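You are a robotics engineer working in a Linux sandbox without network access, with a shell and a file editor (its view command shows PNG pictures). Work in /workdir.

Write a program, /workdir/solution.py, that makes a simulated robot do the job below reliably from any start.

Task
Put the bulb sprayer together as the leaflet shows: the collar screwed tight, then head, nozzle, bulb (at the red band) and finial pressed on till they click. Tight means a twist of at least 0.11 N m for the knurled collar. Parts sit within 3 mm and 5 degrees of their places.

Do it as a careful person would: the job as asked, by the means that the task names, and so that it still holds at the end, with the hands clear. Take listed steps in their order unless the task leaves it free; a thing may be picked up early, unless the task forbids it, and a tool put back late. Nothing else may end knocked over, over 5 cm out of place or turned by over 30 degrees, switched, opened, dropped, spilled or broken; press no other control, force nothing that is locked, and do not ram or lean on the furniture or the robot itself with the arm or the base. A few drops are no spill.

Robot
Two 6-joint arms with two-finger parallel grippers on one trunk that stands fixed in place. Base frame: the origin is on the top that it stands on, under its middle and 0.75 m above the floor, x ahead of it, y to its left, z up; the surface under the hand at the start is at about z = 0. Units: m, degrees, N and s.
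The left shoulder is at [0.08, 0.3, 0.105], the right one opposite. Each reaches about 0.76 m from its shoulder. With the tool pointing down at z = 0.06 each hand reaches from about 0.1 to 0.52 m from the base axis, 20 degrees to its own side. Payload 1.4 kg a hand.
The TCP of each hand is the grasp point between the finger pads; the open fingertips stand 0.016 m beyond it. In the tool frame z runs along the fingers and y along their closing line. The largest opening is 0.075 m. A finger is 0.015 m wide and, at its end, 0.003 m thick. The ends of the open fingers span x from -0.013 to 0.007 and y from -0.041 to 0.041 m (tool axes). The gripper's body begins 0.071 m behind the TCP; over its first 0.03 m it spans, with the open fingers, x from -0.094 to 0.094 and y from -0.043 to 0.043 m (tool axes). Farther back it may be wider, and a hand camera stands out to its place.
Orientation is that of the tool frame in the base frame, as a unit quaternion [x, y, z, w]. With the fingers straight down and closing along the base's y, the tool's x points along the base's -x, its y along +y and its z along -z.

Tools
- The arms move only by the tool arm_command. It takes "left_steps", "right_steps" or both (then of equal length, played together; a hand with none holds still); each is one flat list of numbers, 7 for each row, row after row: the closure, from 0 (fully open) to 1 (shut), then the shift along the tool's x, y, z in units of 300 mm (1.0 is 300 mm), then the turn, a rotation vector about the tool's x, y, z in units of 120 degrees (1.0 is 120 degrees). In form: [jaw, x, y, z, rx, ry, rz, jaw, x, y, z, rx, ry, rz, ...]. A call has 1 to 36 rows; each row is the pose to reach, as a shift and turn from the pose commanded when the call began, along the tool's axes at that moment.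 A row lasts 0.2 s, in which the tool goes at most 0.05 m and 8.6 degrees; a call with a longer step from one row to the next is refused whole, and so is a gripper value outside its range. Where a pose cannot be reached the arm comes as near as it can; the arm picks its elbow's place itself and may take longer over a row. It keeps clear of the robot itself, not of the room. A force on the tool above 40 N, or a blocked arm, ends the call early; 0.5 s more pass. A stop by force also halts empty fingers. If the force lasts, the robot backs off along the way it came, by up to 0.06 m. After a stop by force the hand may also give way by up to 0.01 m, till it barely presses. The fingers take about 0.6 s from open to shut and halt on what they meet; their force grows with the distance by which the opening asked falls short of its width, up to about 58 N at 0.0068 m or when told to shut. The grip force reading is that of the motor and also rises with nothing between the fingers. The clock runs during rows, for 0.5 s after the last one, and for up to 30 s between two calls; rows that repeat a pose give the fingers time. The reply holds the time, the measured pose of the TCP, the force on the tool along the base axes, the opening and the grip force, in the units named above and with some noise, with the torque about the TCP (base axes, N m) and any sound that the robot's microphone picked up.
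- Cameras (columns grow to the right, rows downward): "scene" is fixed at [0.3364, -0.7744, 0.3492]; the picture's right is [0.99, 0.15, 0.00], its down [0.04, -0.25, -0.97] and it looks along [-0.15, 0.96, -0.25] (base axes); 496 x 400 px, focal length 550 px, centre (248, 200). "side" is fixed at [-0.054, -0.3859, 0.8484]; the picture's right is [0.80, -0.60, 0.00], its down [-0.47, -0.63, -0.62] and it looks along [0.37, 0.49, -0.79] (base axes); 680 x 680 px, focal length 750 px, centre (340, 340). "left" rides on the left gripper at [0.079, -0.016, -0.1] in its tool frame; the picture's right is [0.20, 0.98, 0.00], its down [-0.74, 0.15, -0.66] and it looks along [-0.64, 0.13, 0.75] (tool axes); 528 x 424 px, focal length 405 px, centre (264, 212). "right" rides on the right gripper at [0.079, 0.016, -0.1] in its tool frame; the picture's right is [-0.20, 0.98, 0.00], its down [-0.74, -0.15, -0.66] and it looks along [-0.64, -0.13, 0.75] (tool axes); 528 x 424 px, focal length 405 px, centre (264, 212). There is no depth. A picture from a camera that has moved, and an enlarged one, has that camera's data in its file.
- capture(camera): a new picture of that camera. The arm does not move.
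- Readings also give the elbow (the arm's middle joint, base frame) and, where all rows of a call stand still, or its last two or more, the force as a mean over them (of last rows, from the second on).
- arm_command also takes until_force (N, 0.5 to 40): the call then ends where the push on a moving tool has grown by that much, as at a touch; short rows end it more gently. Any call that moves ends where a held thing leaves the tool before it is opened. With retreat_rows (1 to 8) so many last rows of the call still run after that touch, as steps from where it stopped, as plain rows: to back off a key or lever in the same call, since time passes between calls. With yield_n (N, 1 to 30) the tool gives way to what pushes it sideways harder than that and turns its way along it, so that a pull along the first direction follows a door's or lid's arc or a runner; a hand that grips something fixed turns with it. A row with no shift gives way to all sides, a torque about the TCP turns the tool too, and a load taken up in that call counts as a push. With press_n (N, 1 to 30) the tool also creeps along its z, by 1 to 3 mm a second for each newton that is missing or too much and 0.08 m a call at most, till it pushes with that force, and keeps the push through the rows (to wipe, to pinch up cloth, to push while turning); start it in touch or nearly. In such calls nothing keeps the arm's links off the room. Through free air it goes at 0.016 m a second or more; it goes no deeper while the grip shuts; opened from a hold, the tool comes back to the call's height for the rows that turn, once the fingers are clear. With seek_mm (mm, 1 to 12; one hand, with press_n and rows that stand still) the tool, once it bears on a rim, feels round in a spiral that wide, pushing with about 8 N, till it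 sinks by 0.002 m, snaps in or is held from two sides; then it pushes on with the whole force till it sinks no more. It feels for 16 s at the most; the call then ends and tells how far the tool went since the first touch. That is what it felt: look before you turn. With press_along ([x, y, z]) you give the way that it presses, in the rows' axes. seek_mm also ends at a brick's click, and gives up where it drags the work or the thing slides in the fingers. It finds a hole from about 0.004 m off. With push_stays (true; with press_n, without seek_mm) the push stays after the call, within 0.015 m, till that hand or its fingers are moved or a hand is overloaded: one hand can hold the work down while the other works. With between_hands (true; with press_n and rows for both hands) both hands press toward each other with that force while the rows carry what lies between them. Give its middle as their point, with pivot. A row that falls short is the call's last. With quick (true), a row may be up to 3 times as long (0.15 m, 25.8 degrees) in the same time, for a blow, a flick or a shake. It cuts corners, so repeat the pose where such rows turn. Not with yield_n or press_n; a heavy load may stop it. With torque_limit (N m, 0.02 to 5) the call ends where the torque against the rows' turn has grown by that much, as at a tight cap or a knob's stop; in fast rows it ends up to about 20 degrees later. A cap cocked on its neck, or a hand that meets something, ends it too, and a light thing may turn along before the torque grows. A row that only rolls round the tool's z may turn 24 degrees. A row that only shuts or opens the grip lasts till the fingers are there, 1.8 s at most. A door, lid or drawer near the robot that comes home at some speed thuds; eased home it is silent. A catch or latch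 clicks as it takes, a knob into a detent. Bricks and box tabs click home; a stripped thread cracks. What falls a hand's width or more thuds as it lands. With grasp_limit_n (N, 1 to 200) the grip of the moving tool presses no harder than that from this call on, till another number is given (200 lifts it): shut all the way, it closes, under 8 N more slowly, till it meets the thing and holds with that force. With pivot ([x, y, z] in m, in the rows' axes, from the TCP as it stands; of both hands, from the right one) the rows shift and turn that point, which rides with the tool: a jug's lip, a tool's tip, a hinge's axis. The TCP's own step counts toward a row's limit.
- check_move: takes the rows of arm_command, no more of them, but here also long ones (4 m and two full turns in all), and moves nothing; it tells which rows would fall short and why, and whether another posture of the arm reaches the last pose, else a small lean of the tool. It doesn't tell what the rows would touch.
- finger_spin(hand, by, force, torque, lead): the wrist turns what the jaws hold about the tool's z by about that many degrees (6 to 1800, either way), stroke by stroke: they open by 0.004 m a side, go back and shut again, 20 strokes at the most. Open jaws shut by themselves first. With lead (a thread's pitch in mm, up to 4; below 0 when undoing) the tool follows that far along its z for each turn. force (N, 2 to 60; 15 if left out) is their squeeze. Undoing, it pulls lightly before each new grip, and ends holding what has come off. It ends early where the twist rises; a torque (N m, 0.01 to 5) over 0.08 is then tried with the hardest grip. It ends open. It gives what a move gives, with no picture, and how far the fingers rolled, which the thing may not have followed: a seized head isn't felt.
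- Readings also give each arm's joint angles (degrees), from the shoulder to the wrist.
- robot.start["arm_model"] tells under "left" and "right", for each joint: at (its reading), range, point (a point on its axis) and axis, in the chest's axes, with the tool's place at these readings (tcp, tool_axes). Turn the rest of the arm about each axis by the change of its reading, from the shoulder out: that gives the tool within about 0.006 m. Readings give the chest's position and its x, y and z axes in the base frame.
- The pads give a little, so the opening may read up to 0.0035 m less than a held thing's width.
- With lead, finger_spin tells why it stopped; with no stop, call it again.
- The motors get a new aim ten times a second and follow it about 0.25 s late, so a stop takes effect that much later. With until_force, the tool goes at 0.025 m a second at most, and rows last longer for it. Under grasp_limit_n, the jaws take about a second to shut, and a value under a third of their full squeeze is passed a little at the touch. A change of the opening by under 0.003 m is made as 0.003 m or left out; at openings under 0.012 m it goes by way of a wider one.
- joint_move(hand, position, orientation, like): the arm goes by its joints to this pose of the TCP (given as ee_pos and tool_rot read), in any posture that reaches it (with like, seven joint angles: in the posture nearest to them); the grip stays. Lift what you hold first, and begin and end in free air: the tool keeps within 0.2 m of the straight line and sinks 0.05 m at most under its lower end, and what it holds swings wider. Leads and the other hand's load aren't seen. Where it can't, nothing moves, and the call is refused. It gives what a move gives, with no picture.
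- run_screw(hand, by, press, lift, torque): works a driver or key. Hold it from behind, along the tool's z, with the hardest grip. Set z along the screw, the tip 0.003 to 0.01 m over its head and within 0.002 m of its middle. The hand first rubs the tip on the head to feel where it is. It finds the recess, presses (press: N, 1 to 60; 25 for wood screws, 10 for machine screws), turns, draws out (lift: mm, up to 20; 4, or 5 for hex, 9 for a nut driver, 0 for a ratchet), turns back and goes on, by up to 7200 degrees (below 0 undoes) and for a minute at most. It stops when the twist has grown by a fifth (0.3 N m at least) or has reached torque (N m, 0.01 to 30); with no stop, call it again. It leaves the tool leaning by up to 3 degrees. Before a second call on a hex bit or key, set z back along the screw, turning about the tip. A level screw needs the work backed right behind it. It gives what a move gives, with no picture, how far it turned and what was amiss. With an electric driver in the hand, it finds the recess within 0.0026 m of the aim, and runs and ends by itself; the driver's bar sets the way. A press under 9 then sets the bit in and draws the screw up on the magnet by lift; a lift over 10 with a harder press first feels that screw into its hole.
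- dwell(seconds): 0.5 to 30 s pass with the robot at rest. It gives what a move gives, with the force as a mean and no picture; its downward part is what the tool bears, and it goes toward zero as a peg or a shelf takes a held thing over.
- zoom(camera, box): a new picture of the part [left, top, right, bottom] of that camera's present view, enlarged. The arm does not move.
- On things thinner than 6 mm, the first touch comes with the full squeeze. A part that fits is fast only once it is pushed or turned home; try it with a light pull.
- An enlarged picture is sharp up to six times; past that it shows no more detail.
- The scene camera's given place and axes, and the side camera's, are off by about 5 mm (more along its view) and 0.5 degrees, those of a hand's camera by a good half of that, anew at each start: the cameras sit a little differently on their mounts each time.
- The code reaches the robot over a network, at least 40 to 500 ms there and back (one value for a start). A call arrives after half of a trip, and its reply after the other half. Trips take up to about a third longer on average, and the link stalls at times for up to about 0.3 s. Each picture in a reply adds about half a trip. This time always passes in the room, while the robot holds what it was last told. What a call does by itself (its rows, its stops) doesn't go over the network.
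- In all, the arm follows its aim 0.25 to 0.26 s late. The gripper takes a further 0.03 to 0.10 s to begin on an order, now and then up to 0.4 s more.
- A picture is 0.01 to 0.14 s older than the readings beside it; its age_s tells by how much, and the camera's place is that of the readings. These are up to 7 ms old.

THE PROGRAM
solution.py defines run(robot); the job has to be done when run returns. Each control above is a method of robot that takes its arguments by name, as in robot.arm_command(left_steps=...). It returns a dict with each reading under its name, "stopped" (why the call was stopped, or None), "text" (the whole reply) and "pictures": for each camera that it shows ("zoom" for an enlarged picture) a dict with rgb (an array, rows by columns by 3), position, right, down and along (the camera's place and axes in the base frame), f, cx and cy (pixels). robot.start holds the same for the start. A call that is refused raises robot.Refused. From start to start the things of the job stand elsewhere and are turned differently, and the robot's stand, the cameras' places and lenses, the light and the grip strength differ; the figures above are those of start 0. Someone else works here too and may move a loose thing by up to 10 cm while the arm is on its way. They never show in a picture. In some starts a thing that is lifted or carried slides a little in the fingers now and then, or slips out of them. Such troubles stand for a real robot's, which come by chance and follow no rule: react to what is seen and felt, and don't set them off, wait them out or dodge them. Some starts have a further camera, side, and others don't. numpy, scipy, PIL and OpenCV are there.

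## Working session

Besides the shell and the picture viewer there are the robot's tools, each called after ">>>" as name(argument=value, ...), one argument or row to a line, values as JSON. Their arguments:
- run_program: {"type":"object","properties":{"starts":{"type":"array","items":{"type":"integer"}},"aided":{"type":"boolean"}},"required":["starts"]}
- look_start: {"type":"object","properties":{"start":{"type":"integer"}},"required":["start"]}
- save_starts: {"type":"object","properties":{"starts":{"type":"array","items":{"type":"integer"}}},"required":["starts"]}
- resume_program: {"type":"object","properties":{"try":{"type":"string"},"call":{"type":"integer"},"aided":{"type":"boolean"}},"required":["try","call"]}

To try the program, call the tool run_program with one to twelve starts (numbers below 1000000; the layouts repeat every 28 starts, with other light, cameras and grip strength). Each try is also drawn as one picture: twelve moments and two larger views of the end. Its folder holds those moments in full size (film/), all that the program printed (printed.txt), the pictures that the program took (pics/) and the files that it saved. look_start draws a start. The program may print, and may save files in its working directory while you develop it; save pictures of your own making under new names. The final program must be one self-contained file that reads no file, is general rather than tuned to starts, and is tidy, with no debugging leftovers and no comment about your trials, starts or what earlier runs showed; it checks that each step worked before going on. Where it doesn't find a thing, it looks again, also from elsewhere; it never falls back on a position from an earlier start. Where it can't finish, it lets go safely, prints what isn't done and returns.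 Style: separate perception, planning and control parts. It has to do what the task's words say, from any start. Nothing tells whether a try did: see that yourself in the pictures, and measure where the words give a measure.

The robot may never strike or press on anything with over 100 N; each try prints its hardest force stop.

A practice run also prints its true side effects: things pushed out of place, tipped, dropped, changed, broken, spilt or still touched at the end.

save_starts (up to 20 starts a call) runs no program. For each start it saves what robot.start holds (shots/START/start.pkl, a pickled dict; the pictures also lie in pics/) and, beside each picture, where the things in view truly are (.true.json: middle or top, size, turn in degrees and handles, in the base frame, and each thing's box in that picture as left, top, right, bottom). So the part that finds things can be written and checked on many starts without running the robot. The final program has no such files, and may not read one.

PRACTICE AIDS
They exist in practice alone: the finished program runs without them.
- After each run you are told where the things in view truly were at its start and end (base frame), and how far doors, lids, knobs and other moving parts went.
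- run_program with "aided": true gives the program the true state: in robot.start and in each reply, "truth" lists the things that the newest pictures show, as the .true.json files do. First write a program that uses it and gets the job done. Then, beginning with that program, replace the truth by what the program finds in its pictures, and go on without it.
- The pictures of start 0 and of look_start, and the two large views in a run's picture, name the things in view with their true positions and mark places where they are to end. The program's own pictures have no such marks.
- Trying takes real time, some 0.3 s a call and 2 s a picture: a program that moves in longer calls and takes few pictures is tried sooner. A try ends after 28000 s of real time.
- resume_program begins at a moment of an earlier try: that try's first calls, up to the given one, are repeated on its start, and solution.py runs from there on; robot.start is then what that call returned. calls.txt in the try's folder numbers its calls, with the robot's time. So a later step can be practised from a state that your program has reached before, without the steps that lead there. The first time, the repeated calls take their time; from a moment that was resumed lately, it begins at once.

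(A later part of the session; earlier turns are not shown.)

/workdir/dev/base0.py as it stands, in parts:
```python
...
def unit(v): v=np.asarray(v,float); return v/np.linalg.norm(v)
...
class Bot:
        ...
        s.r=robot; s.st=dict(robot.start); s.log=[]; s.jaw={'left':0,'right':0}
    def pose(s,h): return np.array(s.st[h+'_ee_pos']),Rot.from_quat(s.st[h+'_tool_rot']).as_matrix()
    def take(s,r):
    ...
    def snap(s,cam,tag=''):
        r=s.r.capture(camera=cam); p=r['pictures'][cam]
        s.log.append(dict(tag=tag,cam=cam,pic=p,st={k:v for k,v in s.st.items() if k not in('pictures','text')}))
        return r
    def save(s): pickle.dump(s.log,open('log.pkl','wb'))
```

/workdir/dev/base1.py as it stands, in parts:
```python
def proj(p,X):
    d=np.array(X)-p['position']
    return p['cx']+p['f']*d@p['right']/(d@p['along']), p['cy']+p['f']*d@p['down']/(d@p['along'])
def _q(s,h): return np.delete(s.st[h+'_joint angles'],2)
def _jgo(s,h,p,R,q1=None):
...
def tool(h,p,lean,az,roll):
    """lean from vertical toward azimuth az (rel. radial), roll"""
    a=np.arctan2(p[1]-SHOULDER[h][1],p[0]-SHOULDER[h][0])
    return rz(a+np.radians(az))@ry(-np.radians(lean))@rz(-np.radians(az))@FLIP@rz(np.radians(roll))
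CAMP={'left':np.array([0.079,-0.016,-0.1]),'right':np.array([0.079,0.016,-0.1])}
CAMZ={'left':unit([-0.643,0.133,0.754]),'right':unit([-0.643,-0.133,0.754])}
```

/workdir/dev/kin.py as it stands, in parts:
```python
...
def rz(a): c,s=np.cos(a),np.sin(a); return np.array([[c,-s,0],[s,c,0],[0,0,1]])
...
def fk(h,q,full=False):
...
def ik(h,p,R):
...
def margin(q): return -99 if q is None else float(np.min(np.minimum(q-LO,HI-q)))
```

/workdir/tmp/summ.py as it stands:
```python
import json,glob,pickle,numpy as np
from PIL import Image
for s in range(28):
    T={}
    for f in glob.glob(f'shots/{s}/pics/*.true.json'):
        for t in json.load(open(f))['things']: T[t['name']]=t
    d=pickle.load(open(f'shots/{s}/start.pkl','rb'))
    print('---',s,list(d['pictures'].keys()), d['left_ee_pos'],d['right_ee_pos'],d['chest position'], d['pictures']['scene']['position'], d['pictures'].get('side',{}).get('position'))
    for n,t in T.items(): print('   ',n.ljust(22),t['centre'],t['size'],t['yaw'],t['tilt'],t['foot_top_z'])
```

>>> run_program(
  starts=[0,9,12],
)

```text
start 0: the program ran to its end; ended at 86 s after 90 calls; force stops 0; side effects: none; picture: runs/007_start0/film.png
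truly, at the start (base frame, m): cut glass flacon middle [0.268, 0.074, 0.048], turned -116.0 degrees; fluted neck ring middle [0.282, 0.304, 0.013], turned -62.0 degrees; dip tube middle [0.306, 0.242, 0.052], turned -89.0 degrees; knurled collar middle [0.318, 0.152, 0.017], turned -89.0 degrees; spray head middle [0.263, -0.111, 0.017], turned 100.0 degrees; spray nozzle middle [0.225, -0.191, 0.023], turned 167.0 degrees; netted bulb middle [0.335, -0.161, 0.029], turned 93.0 degrees; enamel finial middle [0.18, 0.274, 0.017], turned -1.0 degrees; sprayer leaflet middle [0.523, -0.052, 0.133], turned -88.0 degrees; sprayer kit board middle [0.266, 0.021, 0.036], turned -89.0 degrees
truly, at the end (base frame, m): cut glass flacon middle [0.268, 0.074, 0.048], turned -116.0 degrees; fluted neck ring middle [0.282, 0.304, 0.013], turned -62.0 degrees; dip tube middle [0.306, 0.242, 0.052], turned -89.0 degrees; knurled collar middle [0.318, 0.152, 0.017], turned -89.0 degrees; spray head middle [0.263, -0.111, 0.017], turned 100.0 degrees; spray nozzle middle [0.225, -0.191, 0.023], turned 167.0 degrees; netted bulb middle [0.335, -0.161, 0.029], turned 93.0 degrees; enamel finial middle [0.18, 0.274, 0.017], turned -1.0 degrees; sprayer leaflet middle [0.523, -0.052, 0.133], turned -88.0 degrees; sprayer kit board middle [0.266, 0.021, 0.036], turned -89.0 degrees

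start 9: the program ran to its end; ended at 96 s after 90 calls; force stops 0; side effects: none; picture: runs/007_start9/film.png
truly, at the start (base frame, m): cut glass flacon middle [0.258, -0.027, 0.048], turned -38.0 degrees; fluted neck ring middle [0.313, 0.264, 0.014], turned -101.0 degrees; dip tube middle [0.308, 0.22, 0.052], turned -90.0 degrees; knurled collar middle [0.34, 0.147, 0.017], turned -18.0 degrees; spray head middle [0.2, -0.138, 0.017], turned -112.0 degrees; spray nozzle middle [0.218, -0.211, 0.023], turned 167.0 degrees; netted bulb middle [0.328, -0.184, 0.029], turned 92.0 degrees; enamel finial middle [0.261, 0.182, 0.017], turned -80.0 degrees; sprayer leaflet middle [0.533, 0.013, 0.133], turned -87.0 degrees; sprayer kit board middle [0.263, 0.0, 0.036], turned -90.0 degrees
truly, at the end (base frame, m): cut glass flacon middle [0.258, -0.027, 0.048], turned -38.0 degrees; fluted neck ring middle [0.313, 0.264, 0.014], turned -101.0 degrees; dip tube middle [0.308, 0.22, 0.052], turned -90.0 degrees; knurled collar middle [0.34, 0.147, 0.017], turned -18.0 degrees; spray head middle [0.2, -0.138, 0.017], turned -112.0 degrees; spray nozzle middle [0.218, -0.211, 0.023], turned 167.0 degrees; netted bulb middle [0.328, -0.184, 0.029], turned 92.0 degrees; enamel finial middle [0.261, 0.182, 0.017], turned -80.0 degrees; sprayer leaflet middle [0.533, 0.013, 0.133], turned -87.0 degrees; sprayer kit board middle [0.263, 0.0, 0.036], turned -90.0 degrees

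start 12: the program ran to its end; ended at 121 s after 90 calls; force stops 0; side effects: none; picture: runs/007_start12/film.png
truly, at the start (base frame, m): cut glass flacon middle [0.209, 0.093, 0.048], turned 51.0 degrees; fluted neck ring middle [0.217, -0.102, 0.014], turned 107.0 degrees; dip tube middle [0.31, 0.227, 0.052], turned -90.0 degrees; knurled collar middle [0.321, 0.137, 0.017], turned -90.0 degrees; spray head middle [0.158, -0.11, 0.017], turned 128.0 degrees; spray nozzle middle [0.223, -0.204, 0.023], turned 167.0 degrees; netted bulb middle [0.333, -0.176, 0.029], turned 92.0 degrees; enamel finial middle [0.262, 0.166, 0.017], turned 162.0 degrees; sprayer leaflet middle [0.509, 0.038, 0.133], turned -88.0 degrees; sprayer kit board middle [0.267, 0.007, 0.036], turned -90.0 degrees
truly, at the end (base frame, m): cut glass flacon middle [0.209, 0.093, 0.048], turned 51.0 degrees; fluted neck ring middle [0.217, -0.102, 0.014], turned 107.0 degrees; dip tube middle [0.31, 0.227, 0.052], turned -90.0 degrees; knurled collar middle [0.321, 0.137, 0.017], turned -90.0 degrees; spray head middle [0.158, -0.11, 0.017], turned 128.0 degrees; spray nozzle middle [0.223, -0.204, 0.023], turned 167.0 degrees; netted bulb middle [0.333, -0.176, 0.029], turned 92.0 degrees; enamel finial middle [0.262, 0.166, 0.017], turned 162.0 degrees; sprayer leaflet middle [0.509, 0.038, 0.133], turned -88.0 degrees; sprayer kit board middle [0.267, 0.007, 0.036], turned -90.0 degrees
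```

```bash
cd /workdir; for d in runs/007_start*; do stat -c '%y %n' $d/solution.py $d/log.pkl $d/film.png; done; df -h . | tail -1; cat > tmp/t3.py <<'E'
exec(open('dev/base0.py').read()); exec(open('dev/kin.py').read()); exec(open('dev/base1.py').read())
import cv2
L=pickle.load(open('runs/007_start0/log.pkl','rb'))
ims=[]
for e in L[::2][:20]:
    im=e['pic']['rgb'].copy()
    c=np.array([0.266,0.021,0.009]); R=rz(np.radians(1))
    C=[c+R@[a*0.115,b*0.28,0] for a,b in [(1,1),(1,-1),(-1,-1),(-1,1),(1,1)]]
    for A,B in zip(C,C[1:]):
        for t in np.linspace(0,1,60):
            X=A+(B-A)*t
            if (X-e['pic']['position'])@e['pic']['along']>0.02:
                u,v=proj(e['pic'],X); 
                if abs(u)<2000 and abs(v)<2000: cv2.circle(im,(int(u),int(v)),2,(0,255,0),-1)
    ims.append(cv2.resize(im,(370,297),interpolation=cv2.INTER_AREA))
cv2.imwrite('tmp/a.png',np.vstack([np.hstack(ims[i:i+5]) for i in range(0,20,5)])[:,:,::-1])
E
python3 tmp/t3.py
```

```text
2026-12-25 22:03:18.380880598 +0000 runs/007_start0/solution.py
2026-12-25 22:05:00.619061162 +0000 runs/007_start0/log.pkl
1970-01-01 00:00:00.000000000 +0000 runs/007_start0/film.png
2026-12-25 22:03:14.258177174 +0000 runs/007_start12/solution.py
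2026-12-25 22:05:26.147062095 +0000 runs/007_start12/log.pkl
1970-01-01 00:00:00.000000000 +0000 runs/007_start12/film.png
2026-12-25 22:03:18.109701444 +0000 runs/007_start9/solution.py
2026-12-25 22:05:08.587061453 +0000 runs/007_start9/log.pkl
1970-01-01 00:00:00.000000000 +0000 runs/007_start9/film.png
/dev/vda        252G  1.8G   80G   3% /
```

View /workdir/tmp/a.png

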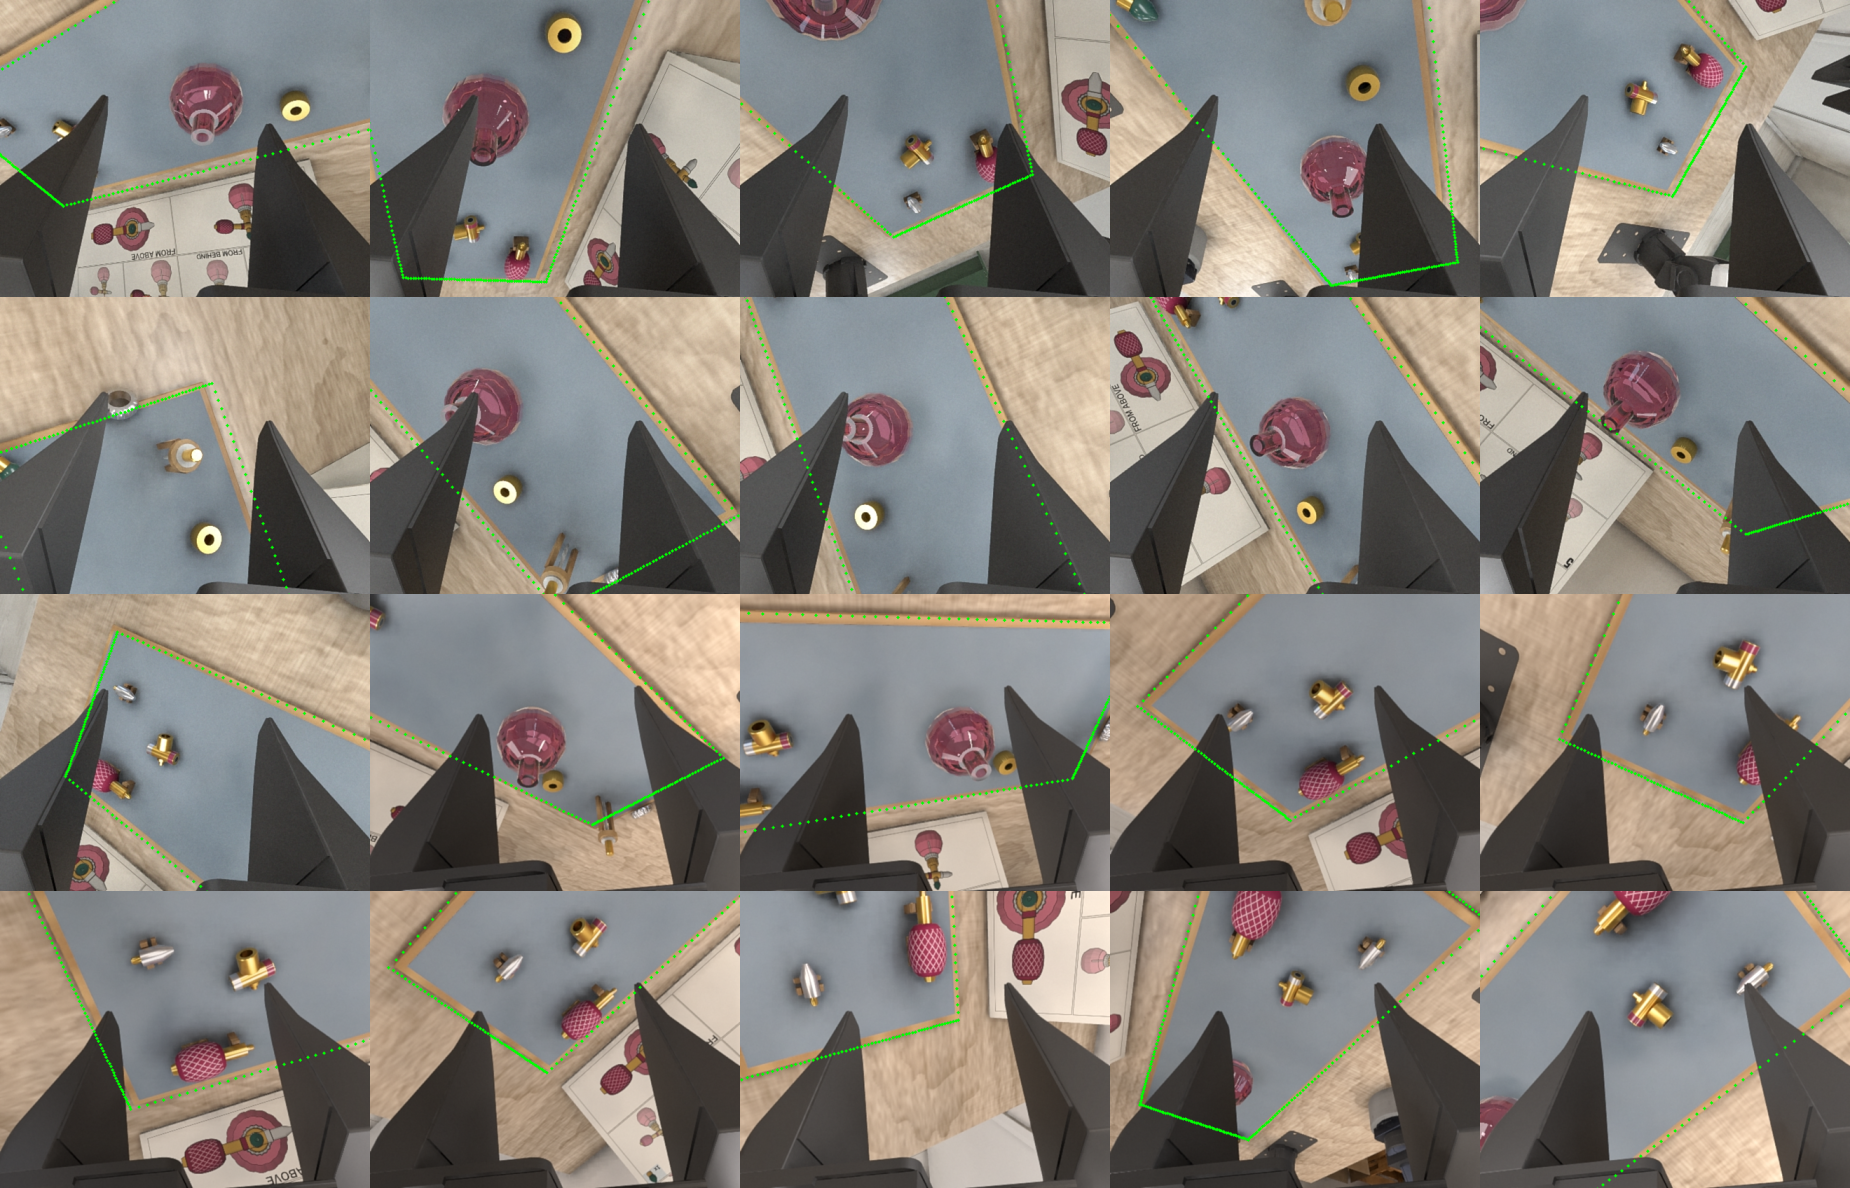

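```bash
cd /workdir; cat > tmp/cal.py <<'E'
exec(open('dev/base0.py').read()); exec(open('dev/kin.py').read()); exec(open('dev/base1.py').read())
import cv2,sys
from scipy.optimize import least_squares
from scipy.ndimage import map_coordinates, gaussian_filter1d
def jac(h,q):
    p,R=fk(h,q); J=np.zeros((6,6))
    for i in range(6):
        d=np.zeros(6); d[i]=0.01; p2,R2=fk(h,q+d)
        J[:3,i]=(p2-p)/np.radians(0.01); J[3:,i]=Rot.from_matrix(R2@R.T).as_rotvec()/np.radians(0.01)
    return J
def grav(h,q):
    def U(q):
        p,R,P=fk(h,q,True); return 9.81*(1.2*(P[0][2]+P[1][2])/2+1.0*(P[1][2]+P[2][2])/2+0.45*P[2][2]+0.45*P[4][2]+0.7*(P[3][2]+R[2,2]*0.06))
    return np.array([-(U(q+0.01*np.eye(6)[i])-U(q))/np.radians(0.01) for i in range(6)])
def edges(pic,c,yaw,hw=0.109,hl=0.274):
    im=cv2.GaussianBlur(pic['rgb'].astype(np.float32),(0,0),0.7); w=(im[...,0]-im[...,2]); g=im.mean(2)
    R=rz(yaw); C=[np.array([c[0],c[1],0.009])+R@[a*hw,b*hl,0] for a,b in [(1,1),(1,-1),(-1,-1),(-1,1),(1,1)]]
    out=[]
    for k,(A,B) in enumerate(zip(C,C[1:])):
        for t in np.linspace(0.02,0.98,int(np.linalg.norm(B-A)/0.008)):
            X=A+(B-A)*t
            if (X-pic['position'])@pic['along']<0.05: continue
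            u=np.array(proj(pic,X)); d=unit(np.array(proj(pic,X+unit(B-A)*0.001))-u); n=np.array([d[1],-d[0]])
            o=np.array(proj(pic,X+unit(np.cross([0,0,1],B-A))*0.001))-u
            if n@o<0: n=-n
            s=np.arange(-25,25.1,0.5); P=u+s[:,None]*n
            ok=(P[:,0]>1)&(P[:,0]<526)&(P[:,1]>1)&(P[:,1]<422)
            if ok.sum()<60: continue
            a=map_coordinates(w,P.T[::-1],order=1,mode='nearest'); gg=map_coordinates(g,P.T[::-1],order=1,mode='nearest')
            da=np.gradient(gaussian_filter1d(a,1)); i=int(np.argmax(da[8:-8]))+8
            if not ok[i-8] or not ok[i+8]: continue
            if a[i-8:i-4].mean()>-8 or a[i+4:i+6].mean()<35 or gg[i-8:i+6].min()<85: continue
            off=0.5*(da[i-1]-da[i+1])/(da[i-1]-2*da[i]+da[i+1])
            out.append([k,*(P[i]+off*0.5*n)])
    return np.array(out).reshape(-1,3)
def load(run,c,yaw):
    L=pickle.load(open(run+'/log.pkl','rb')); D=[]
    for e in L:
        h=e['cam']; q=np.delete(e['st'][h+'_joint angles'],2); pic=e['pic']
        D.append(dict(h=h,q=q,J=jac(h,q),g=grav(h,q),E=edges(pic,c,yaw),pic=pic,p=np.array(e['st'][h+'_ee_pos']),R=Rot.from_quat(e['st'][h+'_tool_rot']).as_matrix(),ft=np.r_[e['st'][h+'_ft_force'],e['st'][h+'_ft_torque']]))
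    for a,b in zip(D,D[1:]): b['dq']=np.sign(b['q']-a['q']) if a['h']==b['h'] else np.zeros(6)
    D[0]['dq']=np.zeros(6)
    return D
def resid(d,tw,mount,B,fs=0):
    pic=d['pic']; Q=Rot.from_rotvec(tw[3:]).as_matrix()
    Rc=np.c_[pic['right'],pic['down'],pic['along']]
    pos=d['p']+tw[:3]+Q@(pic['position']-d['p']+d['R']@mount[:3]); Rc=Q@Rc@Rot.from_rotvec(mount[3:]).as_matrix()
    R=rz(B[2]); C=np.array([np.array([B[0],B[1],0.009])+R@[a*B[3],b*B[4],0] for a,b in [(1,1),(1,-1),(-1,-1),(-1,1),(1,1)]])
    N=np.cross(C[:-1]-pos,C[1:]-pos)@Rc; N/=np.linalg.norm(N[:,:2],axis=1)[:,None]
    E=d['E']; k=E[:,0].astype(int)
    return (E[:,1]-pic['cx'])*N[k,0]+(E[:,2]-pic['cy'])*N[k,1]+pic['f']*(1+fs)*N[k,2]
if __name__=='__main__':
  for run,c,yaw in [('runs/007_start0',[0.266,0.021],1),('runs/007_start9',[0.263,0.0],0),('runs/007_start12',[0.267,0.007],0)]:
    D=load(run,c,np.radians(yaw)); print(run,sum(len(d['E']) for d in D))
    for name,use in [('none',''),('mount','m'),('off+mount','om'),('+grav','omg'),('+sign','omgs'),('+dir','omgd'),('+ft','omgf'),('+focal','omgz')]:
        def un(x):
            return x[:5],x[5:].reshape(2,-1)
        def f(x):
            B,A=un(x); r=[]
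            for d in D:
                a=A[int(d['h']=='right')]
                dq=a[:6]*('o' in use)+a[12:18]*d['g']*('g' in use)+a[18:24]*(np.tanh(d['g']/0.05)*('s' in use)+d['dq']*('d' in use)+(d['J'].T@d['ft'])*('f' in use))
                r.append(resid(d,d['J']@dq,a[6:12]*('m' in use),B,a[24]*('z' in use)))
            sg=np.r_[[0.03]*6,[0.003]*3,[0.006]*3,[0.01]*6,[0.01]*6,0.02]
            return np.concatenate(r+[(A/sg).ravel()])
        x0=np.r_[c,np.radians(yaw),0.109,0.274,np.zeros(50)]
        s=least_squares(f,x0,loss='soft_l1',x_scale=0.01,max_nfev=15); r=s.fun[:-50]
        B,A=un(s.x); print(name.ljust(10),'med',np.median(np.abs(r)).round(2),'p90',np.percentile(np.abs(r),90).round(2),B)
        if name in('+grav','+focal'):
            for a in A: print('    off',np.degrees(a[:6]).round(2),'mount',(a[6:9]*1000).round(1),np.degrees(a[9:12]).round(2),'g',np.degrees(a[12:18]).round(2),a[24].round(4))
E
time python3 tmp/cal.py
```

```text
runs/007_start0 2391
none       med 2.91 p90 7.82 [0.2627 0.0249 0.0215 0.1067 0.2735]
mount      med 1.95 p90 5.77 [0.2625 0.023  0.0302 0.1066 0.2722]
off+mount  med 0.57 p90 1.68 [0.2657 0.0187 0.0057 0.1065 0.2718]
+grav      med 0.49 p90 1.43 [0.2649 0.018  0.0038 0.1064 0.2718]
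    off [ 1.41 -0.24 -1.52 -0.96  1.5   1.8 ] mount [-0.8 -1.4  5.5] [-0.57  0.04  0.05] g [ 0.    0.08  0.24  0.39  1.27 -0.  ] 0.0
    off [-0.77 -1.25  1.11  0.27 -0.13 -0.01] mount [-0.8 -0.8  0.2] [-0.04 -0.01  0.09] g [ 0.    0.18 -0.1   1.01  1.9   0.  ] 0.0
+sign      med 0.46 p90 1.3 [0.2642 0.0173 0.0021 0.1064 0.2718]
+dir       med 0.4 p90 1.11 [0.2662 0.0185 0.0056 0.1064 0.2717]
+ft        med 0.45 p90 1.29 [0.2652 0.0182 0.0059 0.1066 0.2719]
+focal     med 0.48 p90 1.4 [0.265  0.018  0.0039 0.1064 0.2718]
    off [ 1.41 -0.23 -1.54 -0.96  1.51  1.8 ] mount [-1.  -1.3  5.7] [-0.57  0.04  0.05] g [ 0.    0.08  0.24  0.39  1.28 -0.  ] -0.001
    off [-0.74 -1.37  1.2   0.2  -0.12  0.04] mount [ 1.7  0.2 -2.2] [-0.12 -0.06  0.02] g [ 0.    0.18 -0.11  1.03  1.87  0.  ] 0.013
runs/007_start9 2651
none       med 2.47 p90 10.09 [ 0.2651 -0.0043  0.0026  0.1068  0.2759]
mount      med 1.87 p90 9.04 [ 0.2651 -0.0028  0.0058  0.1065  0.2738]
off+mount  med 0.74 p90 2.09 [ 0.2616 -0.0002 -0.0053  0.1056  0.2698]
+grav      med 0.52 p90 1.47 [ 0.2609 -0.0006 -0.0052  0.1055  0.2698]
    off [ 0.19  0.07 -0.94 -0.47 -0.23  0.29] mount [ 0.5 -1.8 -0.5] [-0.12  0.05 -0.22] g [-0.    0.12  0.21  0.58  1.01 -0.  ] -0.0
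    off [-1.   -1.46  0.29 -0.84 -2.55  1.05] mount [-1.5  0.4  2.9] [-0.09 -0.51  0.36] g [0.   0.21 0.16 0.91 2.14 0.  ] 0.0
+sign      med 0.47 p90 1.44 [ 0.2605 -0.001  -0.0069  0.1054  0.2698]
+dir       med 0.44 p90 1.27 [ 0.2619 -0.0003 -0.0036  0.1054  0.2698]
+ft        med 0.5 p90 1.37 [ 0.2608 -0.0006 -0.0054  0.1054  0.2697]
+focal     med 0.52 p90 1.5 [ 0.2608 -0.0006 -0.0053  0.1055  0.2697]
    off [ 0.2   0.06 -0.94 -0.47 -0.23  0.29] mount [ 0.6 -1.8 -0.6] [-0.12  0.05 -0.22] g [0.   0.13 0.21 0.58 1.02 0.  ] 0.0005
    off [-0.98 -1.47  0.27 -0.85 -2.57  1.09] mount [0.2 1.1 1.3] [-0.15 -0.58  0.33] g [0.   0.21 0.16 0.89 2.1  0.  ] 0.009
runs/007_start12 2481
none       med 6.86 p90 17.19 [ 0.2675  0.0035 -0.0016  0.1078  0.2736]
mount      med 3.78 p90 13.21 [ 0.2687 -0.      0.0096  0.105   0.268 ]
off+mount  med 0.57 p90 1.45 [0.264  0.0108 0.0134 0.1065 0.2716]
+grav      med 0.44 p90 1.16 [0.2638 0.0101 0.0131 0.1065 0.2713]
    off [ 0.4  -0.04  0.17  0.98  2.64  2.56] mount [-0.9 -0.3  0.5] [-0.58  0.05 -0.1 ] g [ 0.    0.03 -0.01  0.48  1.21 -0.  ] -0.0
    off [ 0.04 -1.13 -0.15 -0.19 -1.88 -0.49] mount [-3.5  1.4  1.2] [-0.04 -0.09 -0.06] g [-0.    0.16  0.08  0.9   2.45  0.  ] 0.0
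+sign      med 0.5 p90 1.21 [0.2632 0.0102 0.0132 0.1066 0.2711]
+dir       med 0.35 p90 0.98 [0.2639 0.01   0.0141 0.1063 0.2711]
+ft        med 0.38 p90 1.04 [0.264  0.0102 0.0142 0.1064 0.2714]
+focal     med 0.49 p90 1.22 [0.2646 0.0105 0.0119 0.1066 0.2719]
    off [0.4  0.38 0.22 0.95 2.67 1.42] mount [-1.6 -2.   0.2] [-0.54  0.7  -0.9 ] g [ 0.    0.01 -0.06  0.51  0.82  0.  ] -0.0015
    off [-0.04 -0.56 -0.01 -0.4  -1.9  -0.27] mount [-1.   1.7 -2.4] [-0.21  0.02 -0.21] g [-0.    0.12  0.06  0.66  1.3   0.  ] 0.0091
real	1m7.827s
user	1m32.493s
sys	0m0.381s
```

```bash
cd /workdir
cat > tmp/rect.py <<'E'
exec(open('dev/base0.py').read()); exec(open('dev/kin.py').read()); exec(open('dev/base1.py').read())
import cv2,json,glob
def loadpic(f):
    p={k:(np.array(v) if isinstance(v,list) else v) for k,v in json.load(open(f[:-4]+'.json')).items()}; p['rgb']=cv2.imread(f)[:,:,::-1].copy(); return p
def rect(p,c,ax,hz,hr,k=12):
    c=np.array(c,float); ax=unit(ax); v=unit(c-p['position']); s=unit(np.cross(v,ax))
    z,r=np.meshgrid(np.arange(hz,-hz,-1/k),np.arange(-hr,hr,1/k),indexing='ij')
    X=c+(z[...,None]*ax+r[...,None]*s)/1000; u,w=proj(p,X)
    im=cv2.remap(p['rgb'],u.astype(np.float32),w.astype(np.float32),cv2.INTER_CUBIC)
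    o=im.copy()
    for a in range(-int(hz)//5*5,int(hz)+1,5):
        y=int((hz-a)*k); cv2.line(o,(0,y),(im.shape[1],y),(0,255,0),1); cv2.putText(im,str(a),(0,y),0,0.45,(0,0,0),1)
    for a in range(-int(hr)//5*5,int(hr)+1,5):
        y=int((hr+a)*k); cv2.line(o,(y,0),(y,im.shape[0]),(0,255,0),1); cv2.putText(im,str(a),(y,12),0,0.45,(0,0,0),1)
    return cv2.addWeighted(im,0.7,o,0.3,0)
E
cat dev/base0.py dev/kin.py dev/base1.py > solution.py; cat >> solution.py <<'E'
def run(robot):
    b=Bot(robot); T={t['name'].split()[-1]:np.array(t['centre']) for t in robot.start['truth']}
    rng=np.random.default_rng(2)
    # low, close views of every part
    for h,names in [('left',['flacon','ring','tube','collar','finial']),('right',['head','nozzle','bulb'])]:
        home=b.q(h)
        for n in names:
            got=[]
            for it in range(40000):
                p=T[n]+[rng.uniform(-0.15,0.15),rng.uniform(-0.15,0.15),0]; p[2]=rng.uniform(0.115,0.15)
                if p[0]>0.36 or p[0]<0.12: continue
                R=tool(h,p,rng.uniform(0,45),rng.uniform(-100,100),rng.uniform(-110,110))
                c=p+R@CAMP[h]; d=unit(T[n]-c)
                if c[2]<0.13: continue
                a=R.T@d; 
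                if a@unit(CAMZ[h]+[0.25,0,0.2])<0.985: continue
                q=ik(h,p,R)
                if margin(q)<4 or any(d@g>0.9 for g in got): continue
                got.append(d)
                b.jgo(h,None,None,q); r=b.snap(h,'cal'); dist=np.linalg.norm(T[n]-c)
                b.zoom(h,T[n],min(6,dist/ (0.11 if n in('flacon','bulb','tube') else 0.06)),n,r['pictures'][h])
                if len(got)==3: break
        b.jgo(h,None,None,home)
    b.save()
E
```

```text
(no output)
```

>>> run_program(
  starts=[9,12,2],
  aided=true,
)

```text
start 9: the program ran to its end; ended at 92 s after 74 calls; force stops 0; side effects: none; picture: runs/008_start9/film.png
truly, at the start (base frame, m): cut glass flacon middle [0.258, -0.027, 0.048], turned -38.0 degrees; fluted neck ring middle [0.313, 0.264, 0.014], turned -101.0 degrees; dip tube middle [0.308, 0.22, 0.052], turned -90.0 degrees; knurled collar middle [0.34, 0.147, 0.017], turned -18.0 degrees; spray head middle [0.2, -0.138, 0.017], turned -112.0 degrees; spray nozzle middle [0.218, -0.211, 0.023], turned 167.0 degrees; netted bulb middle [0.328, -0.184, 0.029], turned 92.0 degrees; enamel finial middle [0.261, 0.182, 0.017], turned -80.0 degrees; sprayer leaflet middle [0.533, 0.013, 0.133], turned -87.0 degrees; sprayer kit board middle [0.263, 0.0, 0.036], turned -90.0 degrees
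truly, at the end (base frame, m): cut glass flacon middle [0.258, -0.027, 0.048], turned -38.0 degrees; fluted neck ring middle [0.313, 0.264, 0.014], turned -101.0 degrees; dip tube middle [0.308, 0.22, 0.052], turned -90.0 degrees; knurled collar middle [0.34, 0.147, 0.017], turned -18.0 degrees; spray head middle [0.2, -0.138, 0.017], turned -112.0 degrees; spray nozzle middle [0.218, -0.211, 0.023], turned 167.0 degrees; netted bulb middle [0.328, -0.184, 0.029], turned 92.0 degrees; enamel finial middle [0.261, 0.182, 0.017], turned -80.0 degrees; sprayer leaflet middle [0.533, 0.013, 0.133], turned -87.0 degrees; sprayer kit board middle [0.263, 0.0, 0.036], turned -90.0 degrees

start 12: the program ran to its end; ended at 111 s after 74 calls; force stops 0; side effects: none; picture: runs/008_start12/film.png
truly, at the start (base frame, m): cut glass flacon middle [0.209, 0.093, 0.048], turned 51.0 degrees; fluted neck ring middle [0.217, -0.102, 0.014], turned 107.0 degrees; dip tube middle [0.31, 0.227, 0.052], turned -90.0 degrees; knurled collar middle [0.321, 0.137, 0.017], turned -90.0 degrees; spray head middle [0.158, -0.11, 0.017], turned 128.0 degrees; spray nozzle middle [0.223, -0.204, 0.023], turned 167.0 degrees; netted bulb middle [0.333, -0.176, 0.029], turned 92.0 degrees; enamel finial middle [0.262, 0.166, 0.017], turned 162.0 degrees; sprayer leaflet middle [0.509, 0.038, 0.133], turned -88.0 degrees; sprayer kit board middle [0.267, 0.007, 0.036], turned -90.0 degrees
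truly, at the end (base frame, m): cut glass flacon middle [0.26, 0.103, 0.051], turned 90.0 degrees; fluted neck ring middle [0.217, -0.102, 0.014], turned 107.0 degrees; dip tube middle [0.311, 0.227, 0.052], turned -90.0 degrees; knurled collar middle [0.321, 0.137, 0.017], turned -90.0 degrees; spray head middle [0.158, -0.11, 0.017], turned 128.0 degrees; spray nozzle middle [0.223, -0.204, 0.023], turned 167.0 degrees; netted bulb middle [0.333, -0.176, 0.029], turned 92.0 degrees; enamel finial middle [0.262, 0.166, 0.017], turned 162.0 degrees; sprayer leaflet middle [0.509, 0.038, 0.133], turned -88.0 degrees; sprayer kit board middle [0.267, 0.007, 0.036], turned -90.0 degrees
JGO None ["left hand out of reach, approached as far as the arm can: row 10 (row 10: the arm would meet the robot's body; short by 0.003 m and 3.0 degrees)"]
JGO None ["left hand out of reach, approached as far as the arm can: row 5 (row 5: the arm would meet the robot's body; short by 0.003 m and 8.0 degrees)"]
JGO None ["right hand out of reach, approached as far as the arm can: row 6 (row 6: the arm would meet the robot's body; short by 0.007 m and 7.0 degrees)"]

start 2: the program ran to its end; ended at 84 s after 74 calls; force stops 0; side effects: none; picture: runs/008_start2/film.png
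truly, at the start (base frame, m): cut glass flacon middle [0.329, -0.016, 0.048], turned 141.0 degrees; fluted neck ring middle [0.163, 0.199, 0.014], turned -91.0 degrees; dip tube middle [0.308, 0.22, 0.052], turned -90.0 degrees; knurled collar middle [0.33, 0.136, 0.017], turned -45.0 degrees; spray head middle [0.161, -0.144, 0.017], turned -14.0 degrees; spray nozzle middle [0.218, -0.211, 0.023], turned 166.0 degrees; netted bulb middle [0.328, -0.184, 0.029], turned 92.0 degrees; enamel finial middle [0.126, 0.243, 0.013], turned -157.0 degrees; sprayer leaflet middle [0.525, -0.048, 0.133], turned -93.0 degrees; sprayer kit board middle [0.263, 0.0, 0.036], turned -90.0 degrees
truly, at the end (base frame, m): cut glass flacon middle [0.329, -0.016, 0.048], turned 141.0 degrees; fluted neck ring middle [0.163, 0.199, 0.014], turned -91.0 degrees; dip tube middle [0.308, 0.22, 0.052], turned -90.0 degrees; knurled collar middle [0.33, 0.136, 0.017], turned -45.0 degrees; spray head middle [0.161, -0.144, 0.017], turned -14.0 degrees; spray nozzle middle [0.218, -0.211, 0.023], turned 166.0 degrees; netted bulb middle [0.328, -0.184, 0.029], turned 92.0 degrees; enamel finial middle [0.126, 0.243, 0.013], turned -157.0 degrees; sprayer leaflet middle [0.525, -0.048, 0.133], turned -93.0 degrees; sprayer kit board middle [0.263, 0.0, 0.036], turned -90.0 degrees
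JGO None ["left hand out of reach, approached as far as the arm can: row 7 (row 7: the arm would meet the robot's body; short by 0.004 m and 10.0 degrees)"]
JGO None ["left hand out of reach, approached as far as the arm can: row 7 (row 7: the arm would meet the robot's body; short by 0.003 m and 7.0 degrees)"]
```

```bash
cd /workdir; cat > tmp/t4.py <<'E'
exec(open('tmp/rect.py').read())
import sys
L=[e for e in pickle.load(open(sys.argv[1]+'/log.pkl','rb')) if e['tag']!='cal']
ims=[cv2.resize(e['pic']['rgb'],(330,265),interpolation=cv2.INTER_AREA) for e in L]
for i,im in enumerate(ims): cv2.putText(im,str(i),(3,15),0,0.6,(255,255,0),2)
while len(ims)%6: ims.append(ims[0]*0)
cv2.imwrite('tmp/a.png',np.vstack([np.hstack(ims[i:i+6]) for i in range(0,len(ims),6)])[:,:,::-1])
E
python3 tmp/t4.py runs/008_start2
```

```text
(no output)
```

View /workdir/tmp/a.png

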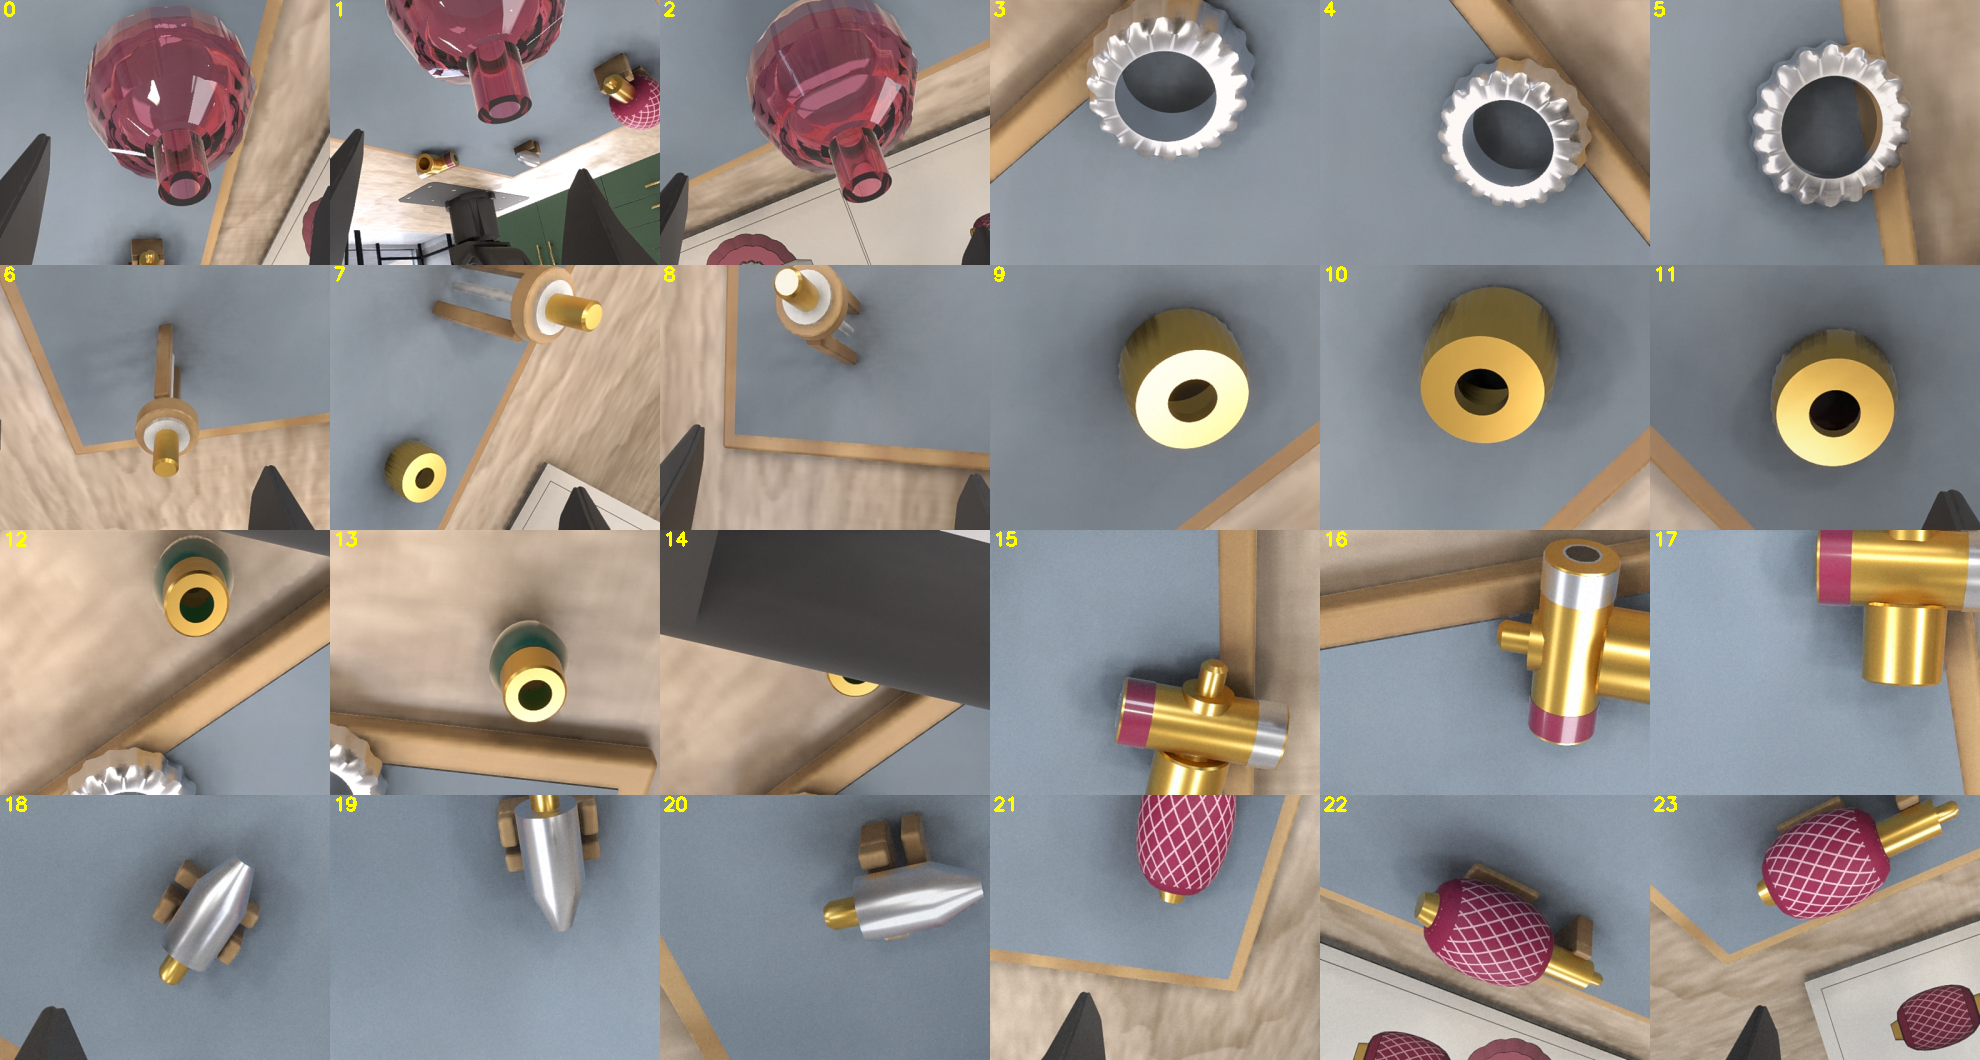

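```bash
cd /workdir; cat > tmp/t5.py <<'E'
exec(open('tmp/rect.py').read())
P4=[loadpic(f) for f in sorted(glob.glob('runs/004_start4/pics/*zoom.png'))]
P0=[loadpic(f) for f in sorted(glob.glob('runs/004_start0/pics/*zoom.png'))]
P2=[loadpic(f) for f in sorted(glob.glob('runs/003_start2/pics/*zoom.png'))]
Z=[0,0,1]
ims=[rect(P0[0],[0.268,0.074,0.048],Z,50,48,9),rect(P4[2],[0.358,0.27,0.085],Z,25,20,18)]
ims.append(np.vstack([rect(P4[1],[0.267,0.254,0.014],Z,15,24,15),rect(P0[3],[0.318,0.152,0.017],Z,15,24,15)[:450,:720]])[:900])
H=900
ims=[np.pad(i,((0,max(0,H-i.shape[0])),(0,0),(0,0)))[:H] for i in ims]
cv2.imwrite('tmp/a.png',np.hstack(ims)[:,:,::-1])
E
python3 tmp/t5.py
```

```text
(no output)
```

View /workdir/tmp/a.png

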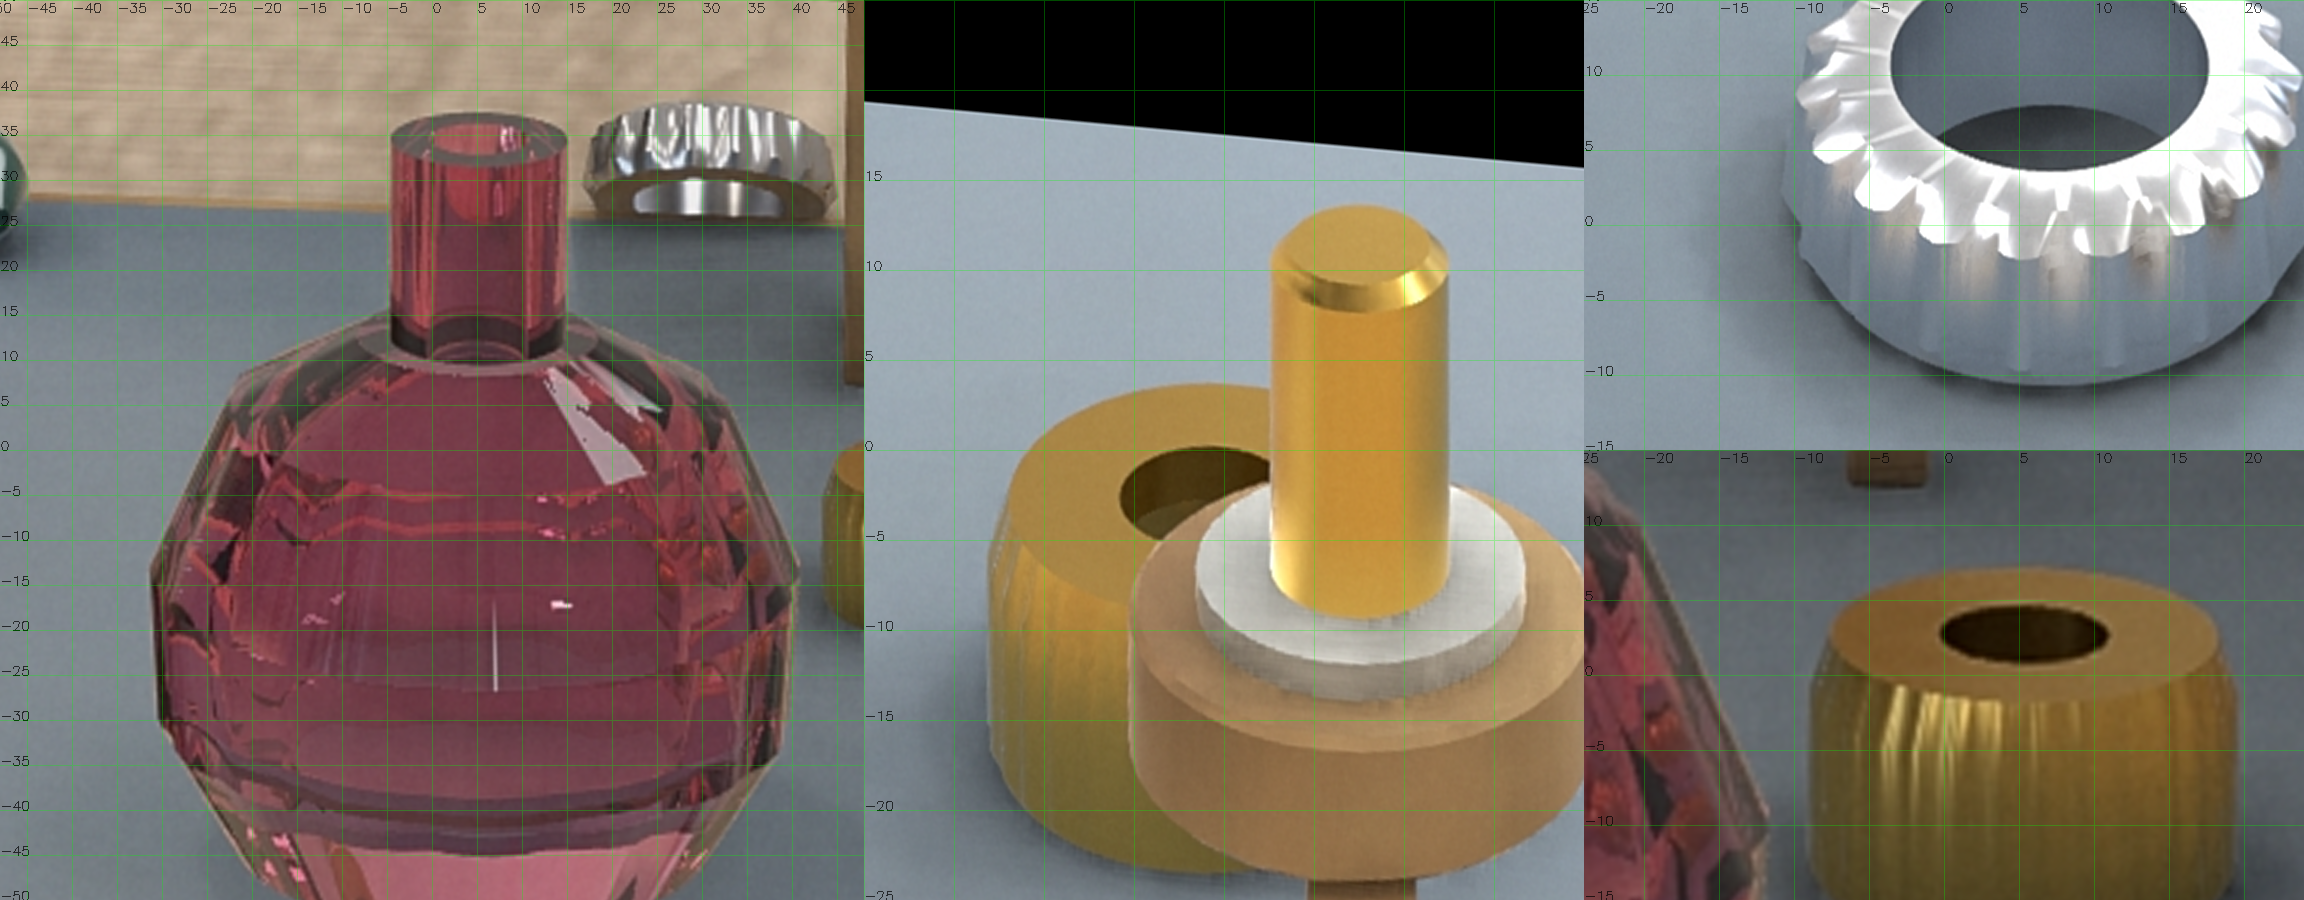

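```bash
cd /workdir; cat > tmp/t5.py <<'E'
exec(open('tmp/rect.py').read())
P4=[loadpic(f) for f in sorted(glob.glob('runs/004_start4/pics/*zoom.png'))]
P0=[loadpic(f) for f in sorted(glob.glob('runs/004_start0/pics/*zoom.png'))]
P2=[loadpic(f) for f in sorted(glob.glob('runs/003_start2/pics/*zoom.png'))]
L=[e['pic'] for e in pickle.load(open('runs/008_start2/log.pkl','rb')) if e['tag']!='cal']
M=[e['pic'] for e in pickle.load(open('runs/008_start9/log.pkl','rb')) if e['tag']!='cal']
def cen(p,u,v,z):
    d=p['along']+(u-p['cx'])/p['f']*p['right']+(v-p['cy'])/p['f']*p['down']; return p['position']+d*(z-p['position'][2])/d[2]
ims=[cv2.resize(p['rgb'],(330,265),interpolation=cv2.INTER_AREA) for p in M[6:]]
for i,im in enumerate(ims): cv2.putText(im,str(i+6),(3,15),0,0.6,(255,255,0),2)
cv2.imwrite('tmp/b.png',np.vstack([np.hstack(ims[i:i+6]) for i in range(0,len(ims),6)])[:,:,::-1])
k=1.6
ims=[rect(L[20],cen(L[20],(1900-1650)*k,(900-795)*k,0.023),[0.05,1,0],20,12,20),
 rect(L[22],cen(L[22],(1510-1320)*k,(940-795)*k,0.029),[0.0,1,0],45,22,10),
 rect(P0[5],[0.263,-0.111,0.017],[1,-0.17,-0.2],26,16,17),
 rect(P4[3],[0.205,0.224,0.017],[0.67,-0.74,0.15],22,14,20)]
H=900
ims=[np.pad(i,((0,max(0,H-i.shape[0])),(0,0),(0,0)))[:H] for i in ims]
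cv2.imwrite('tmp/a.png',np.hstack(ims)[:,:,::-1])
E
python3 tmp/t5.py
```

```text
(no output)
```

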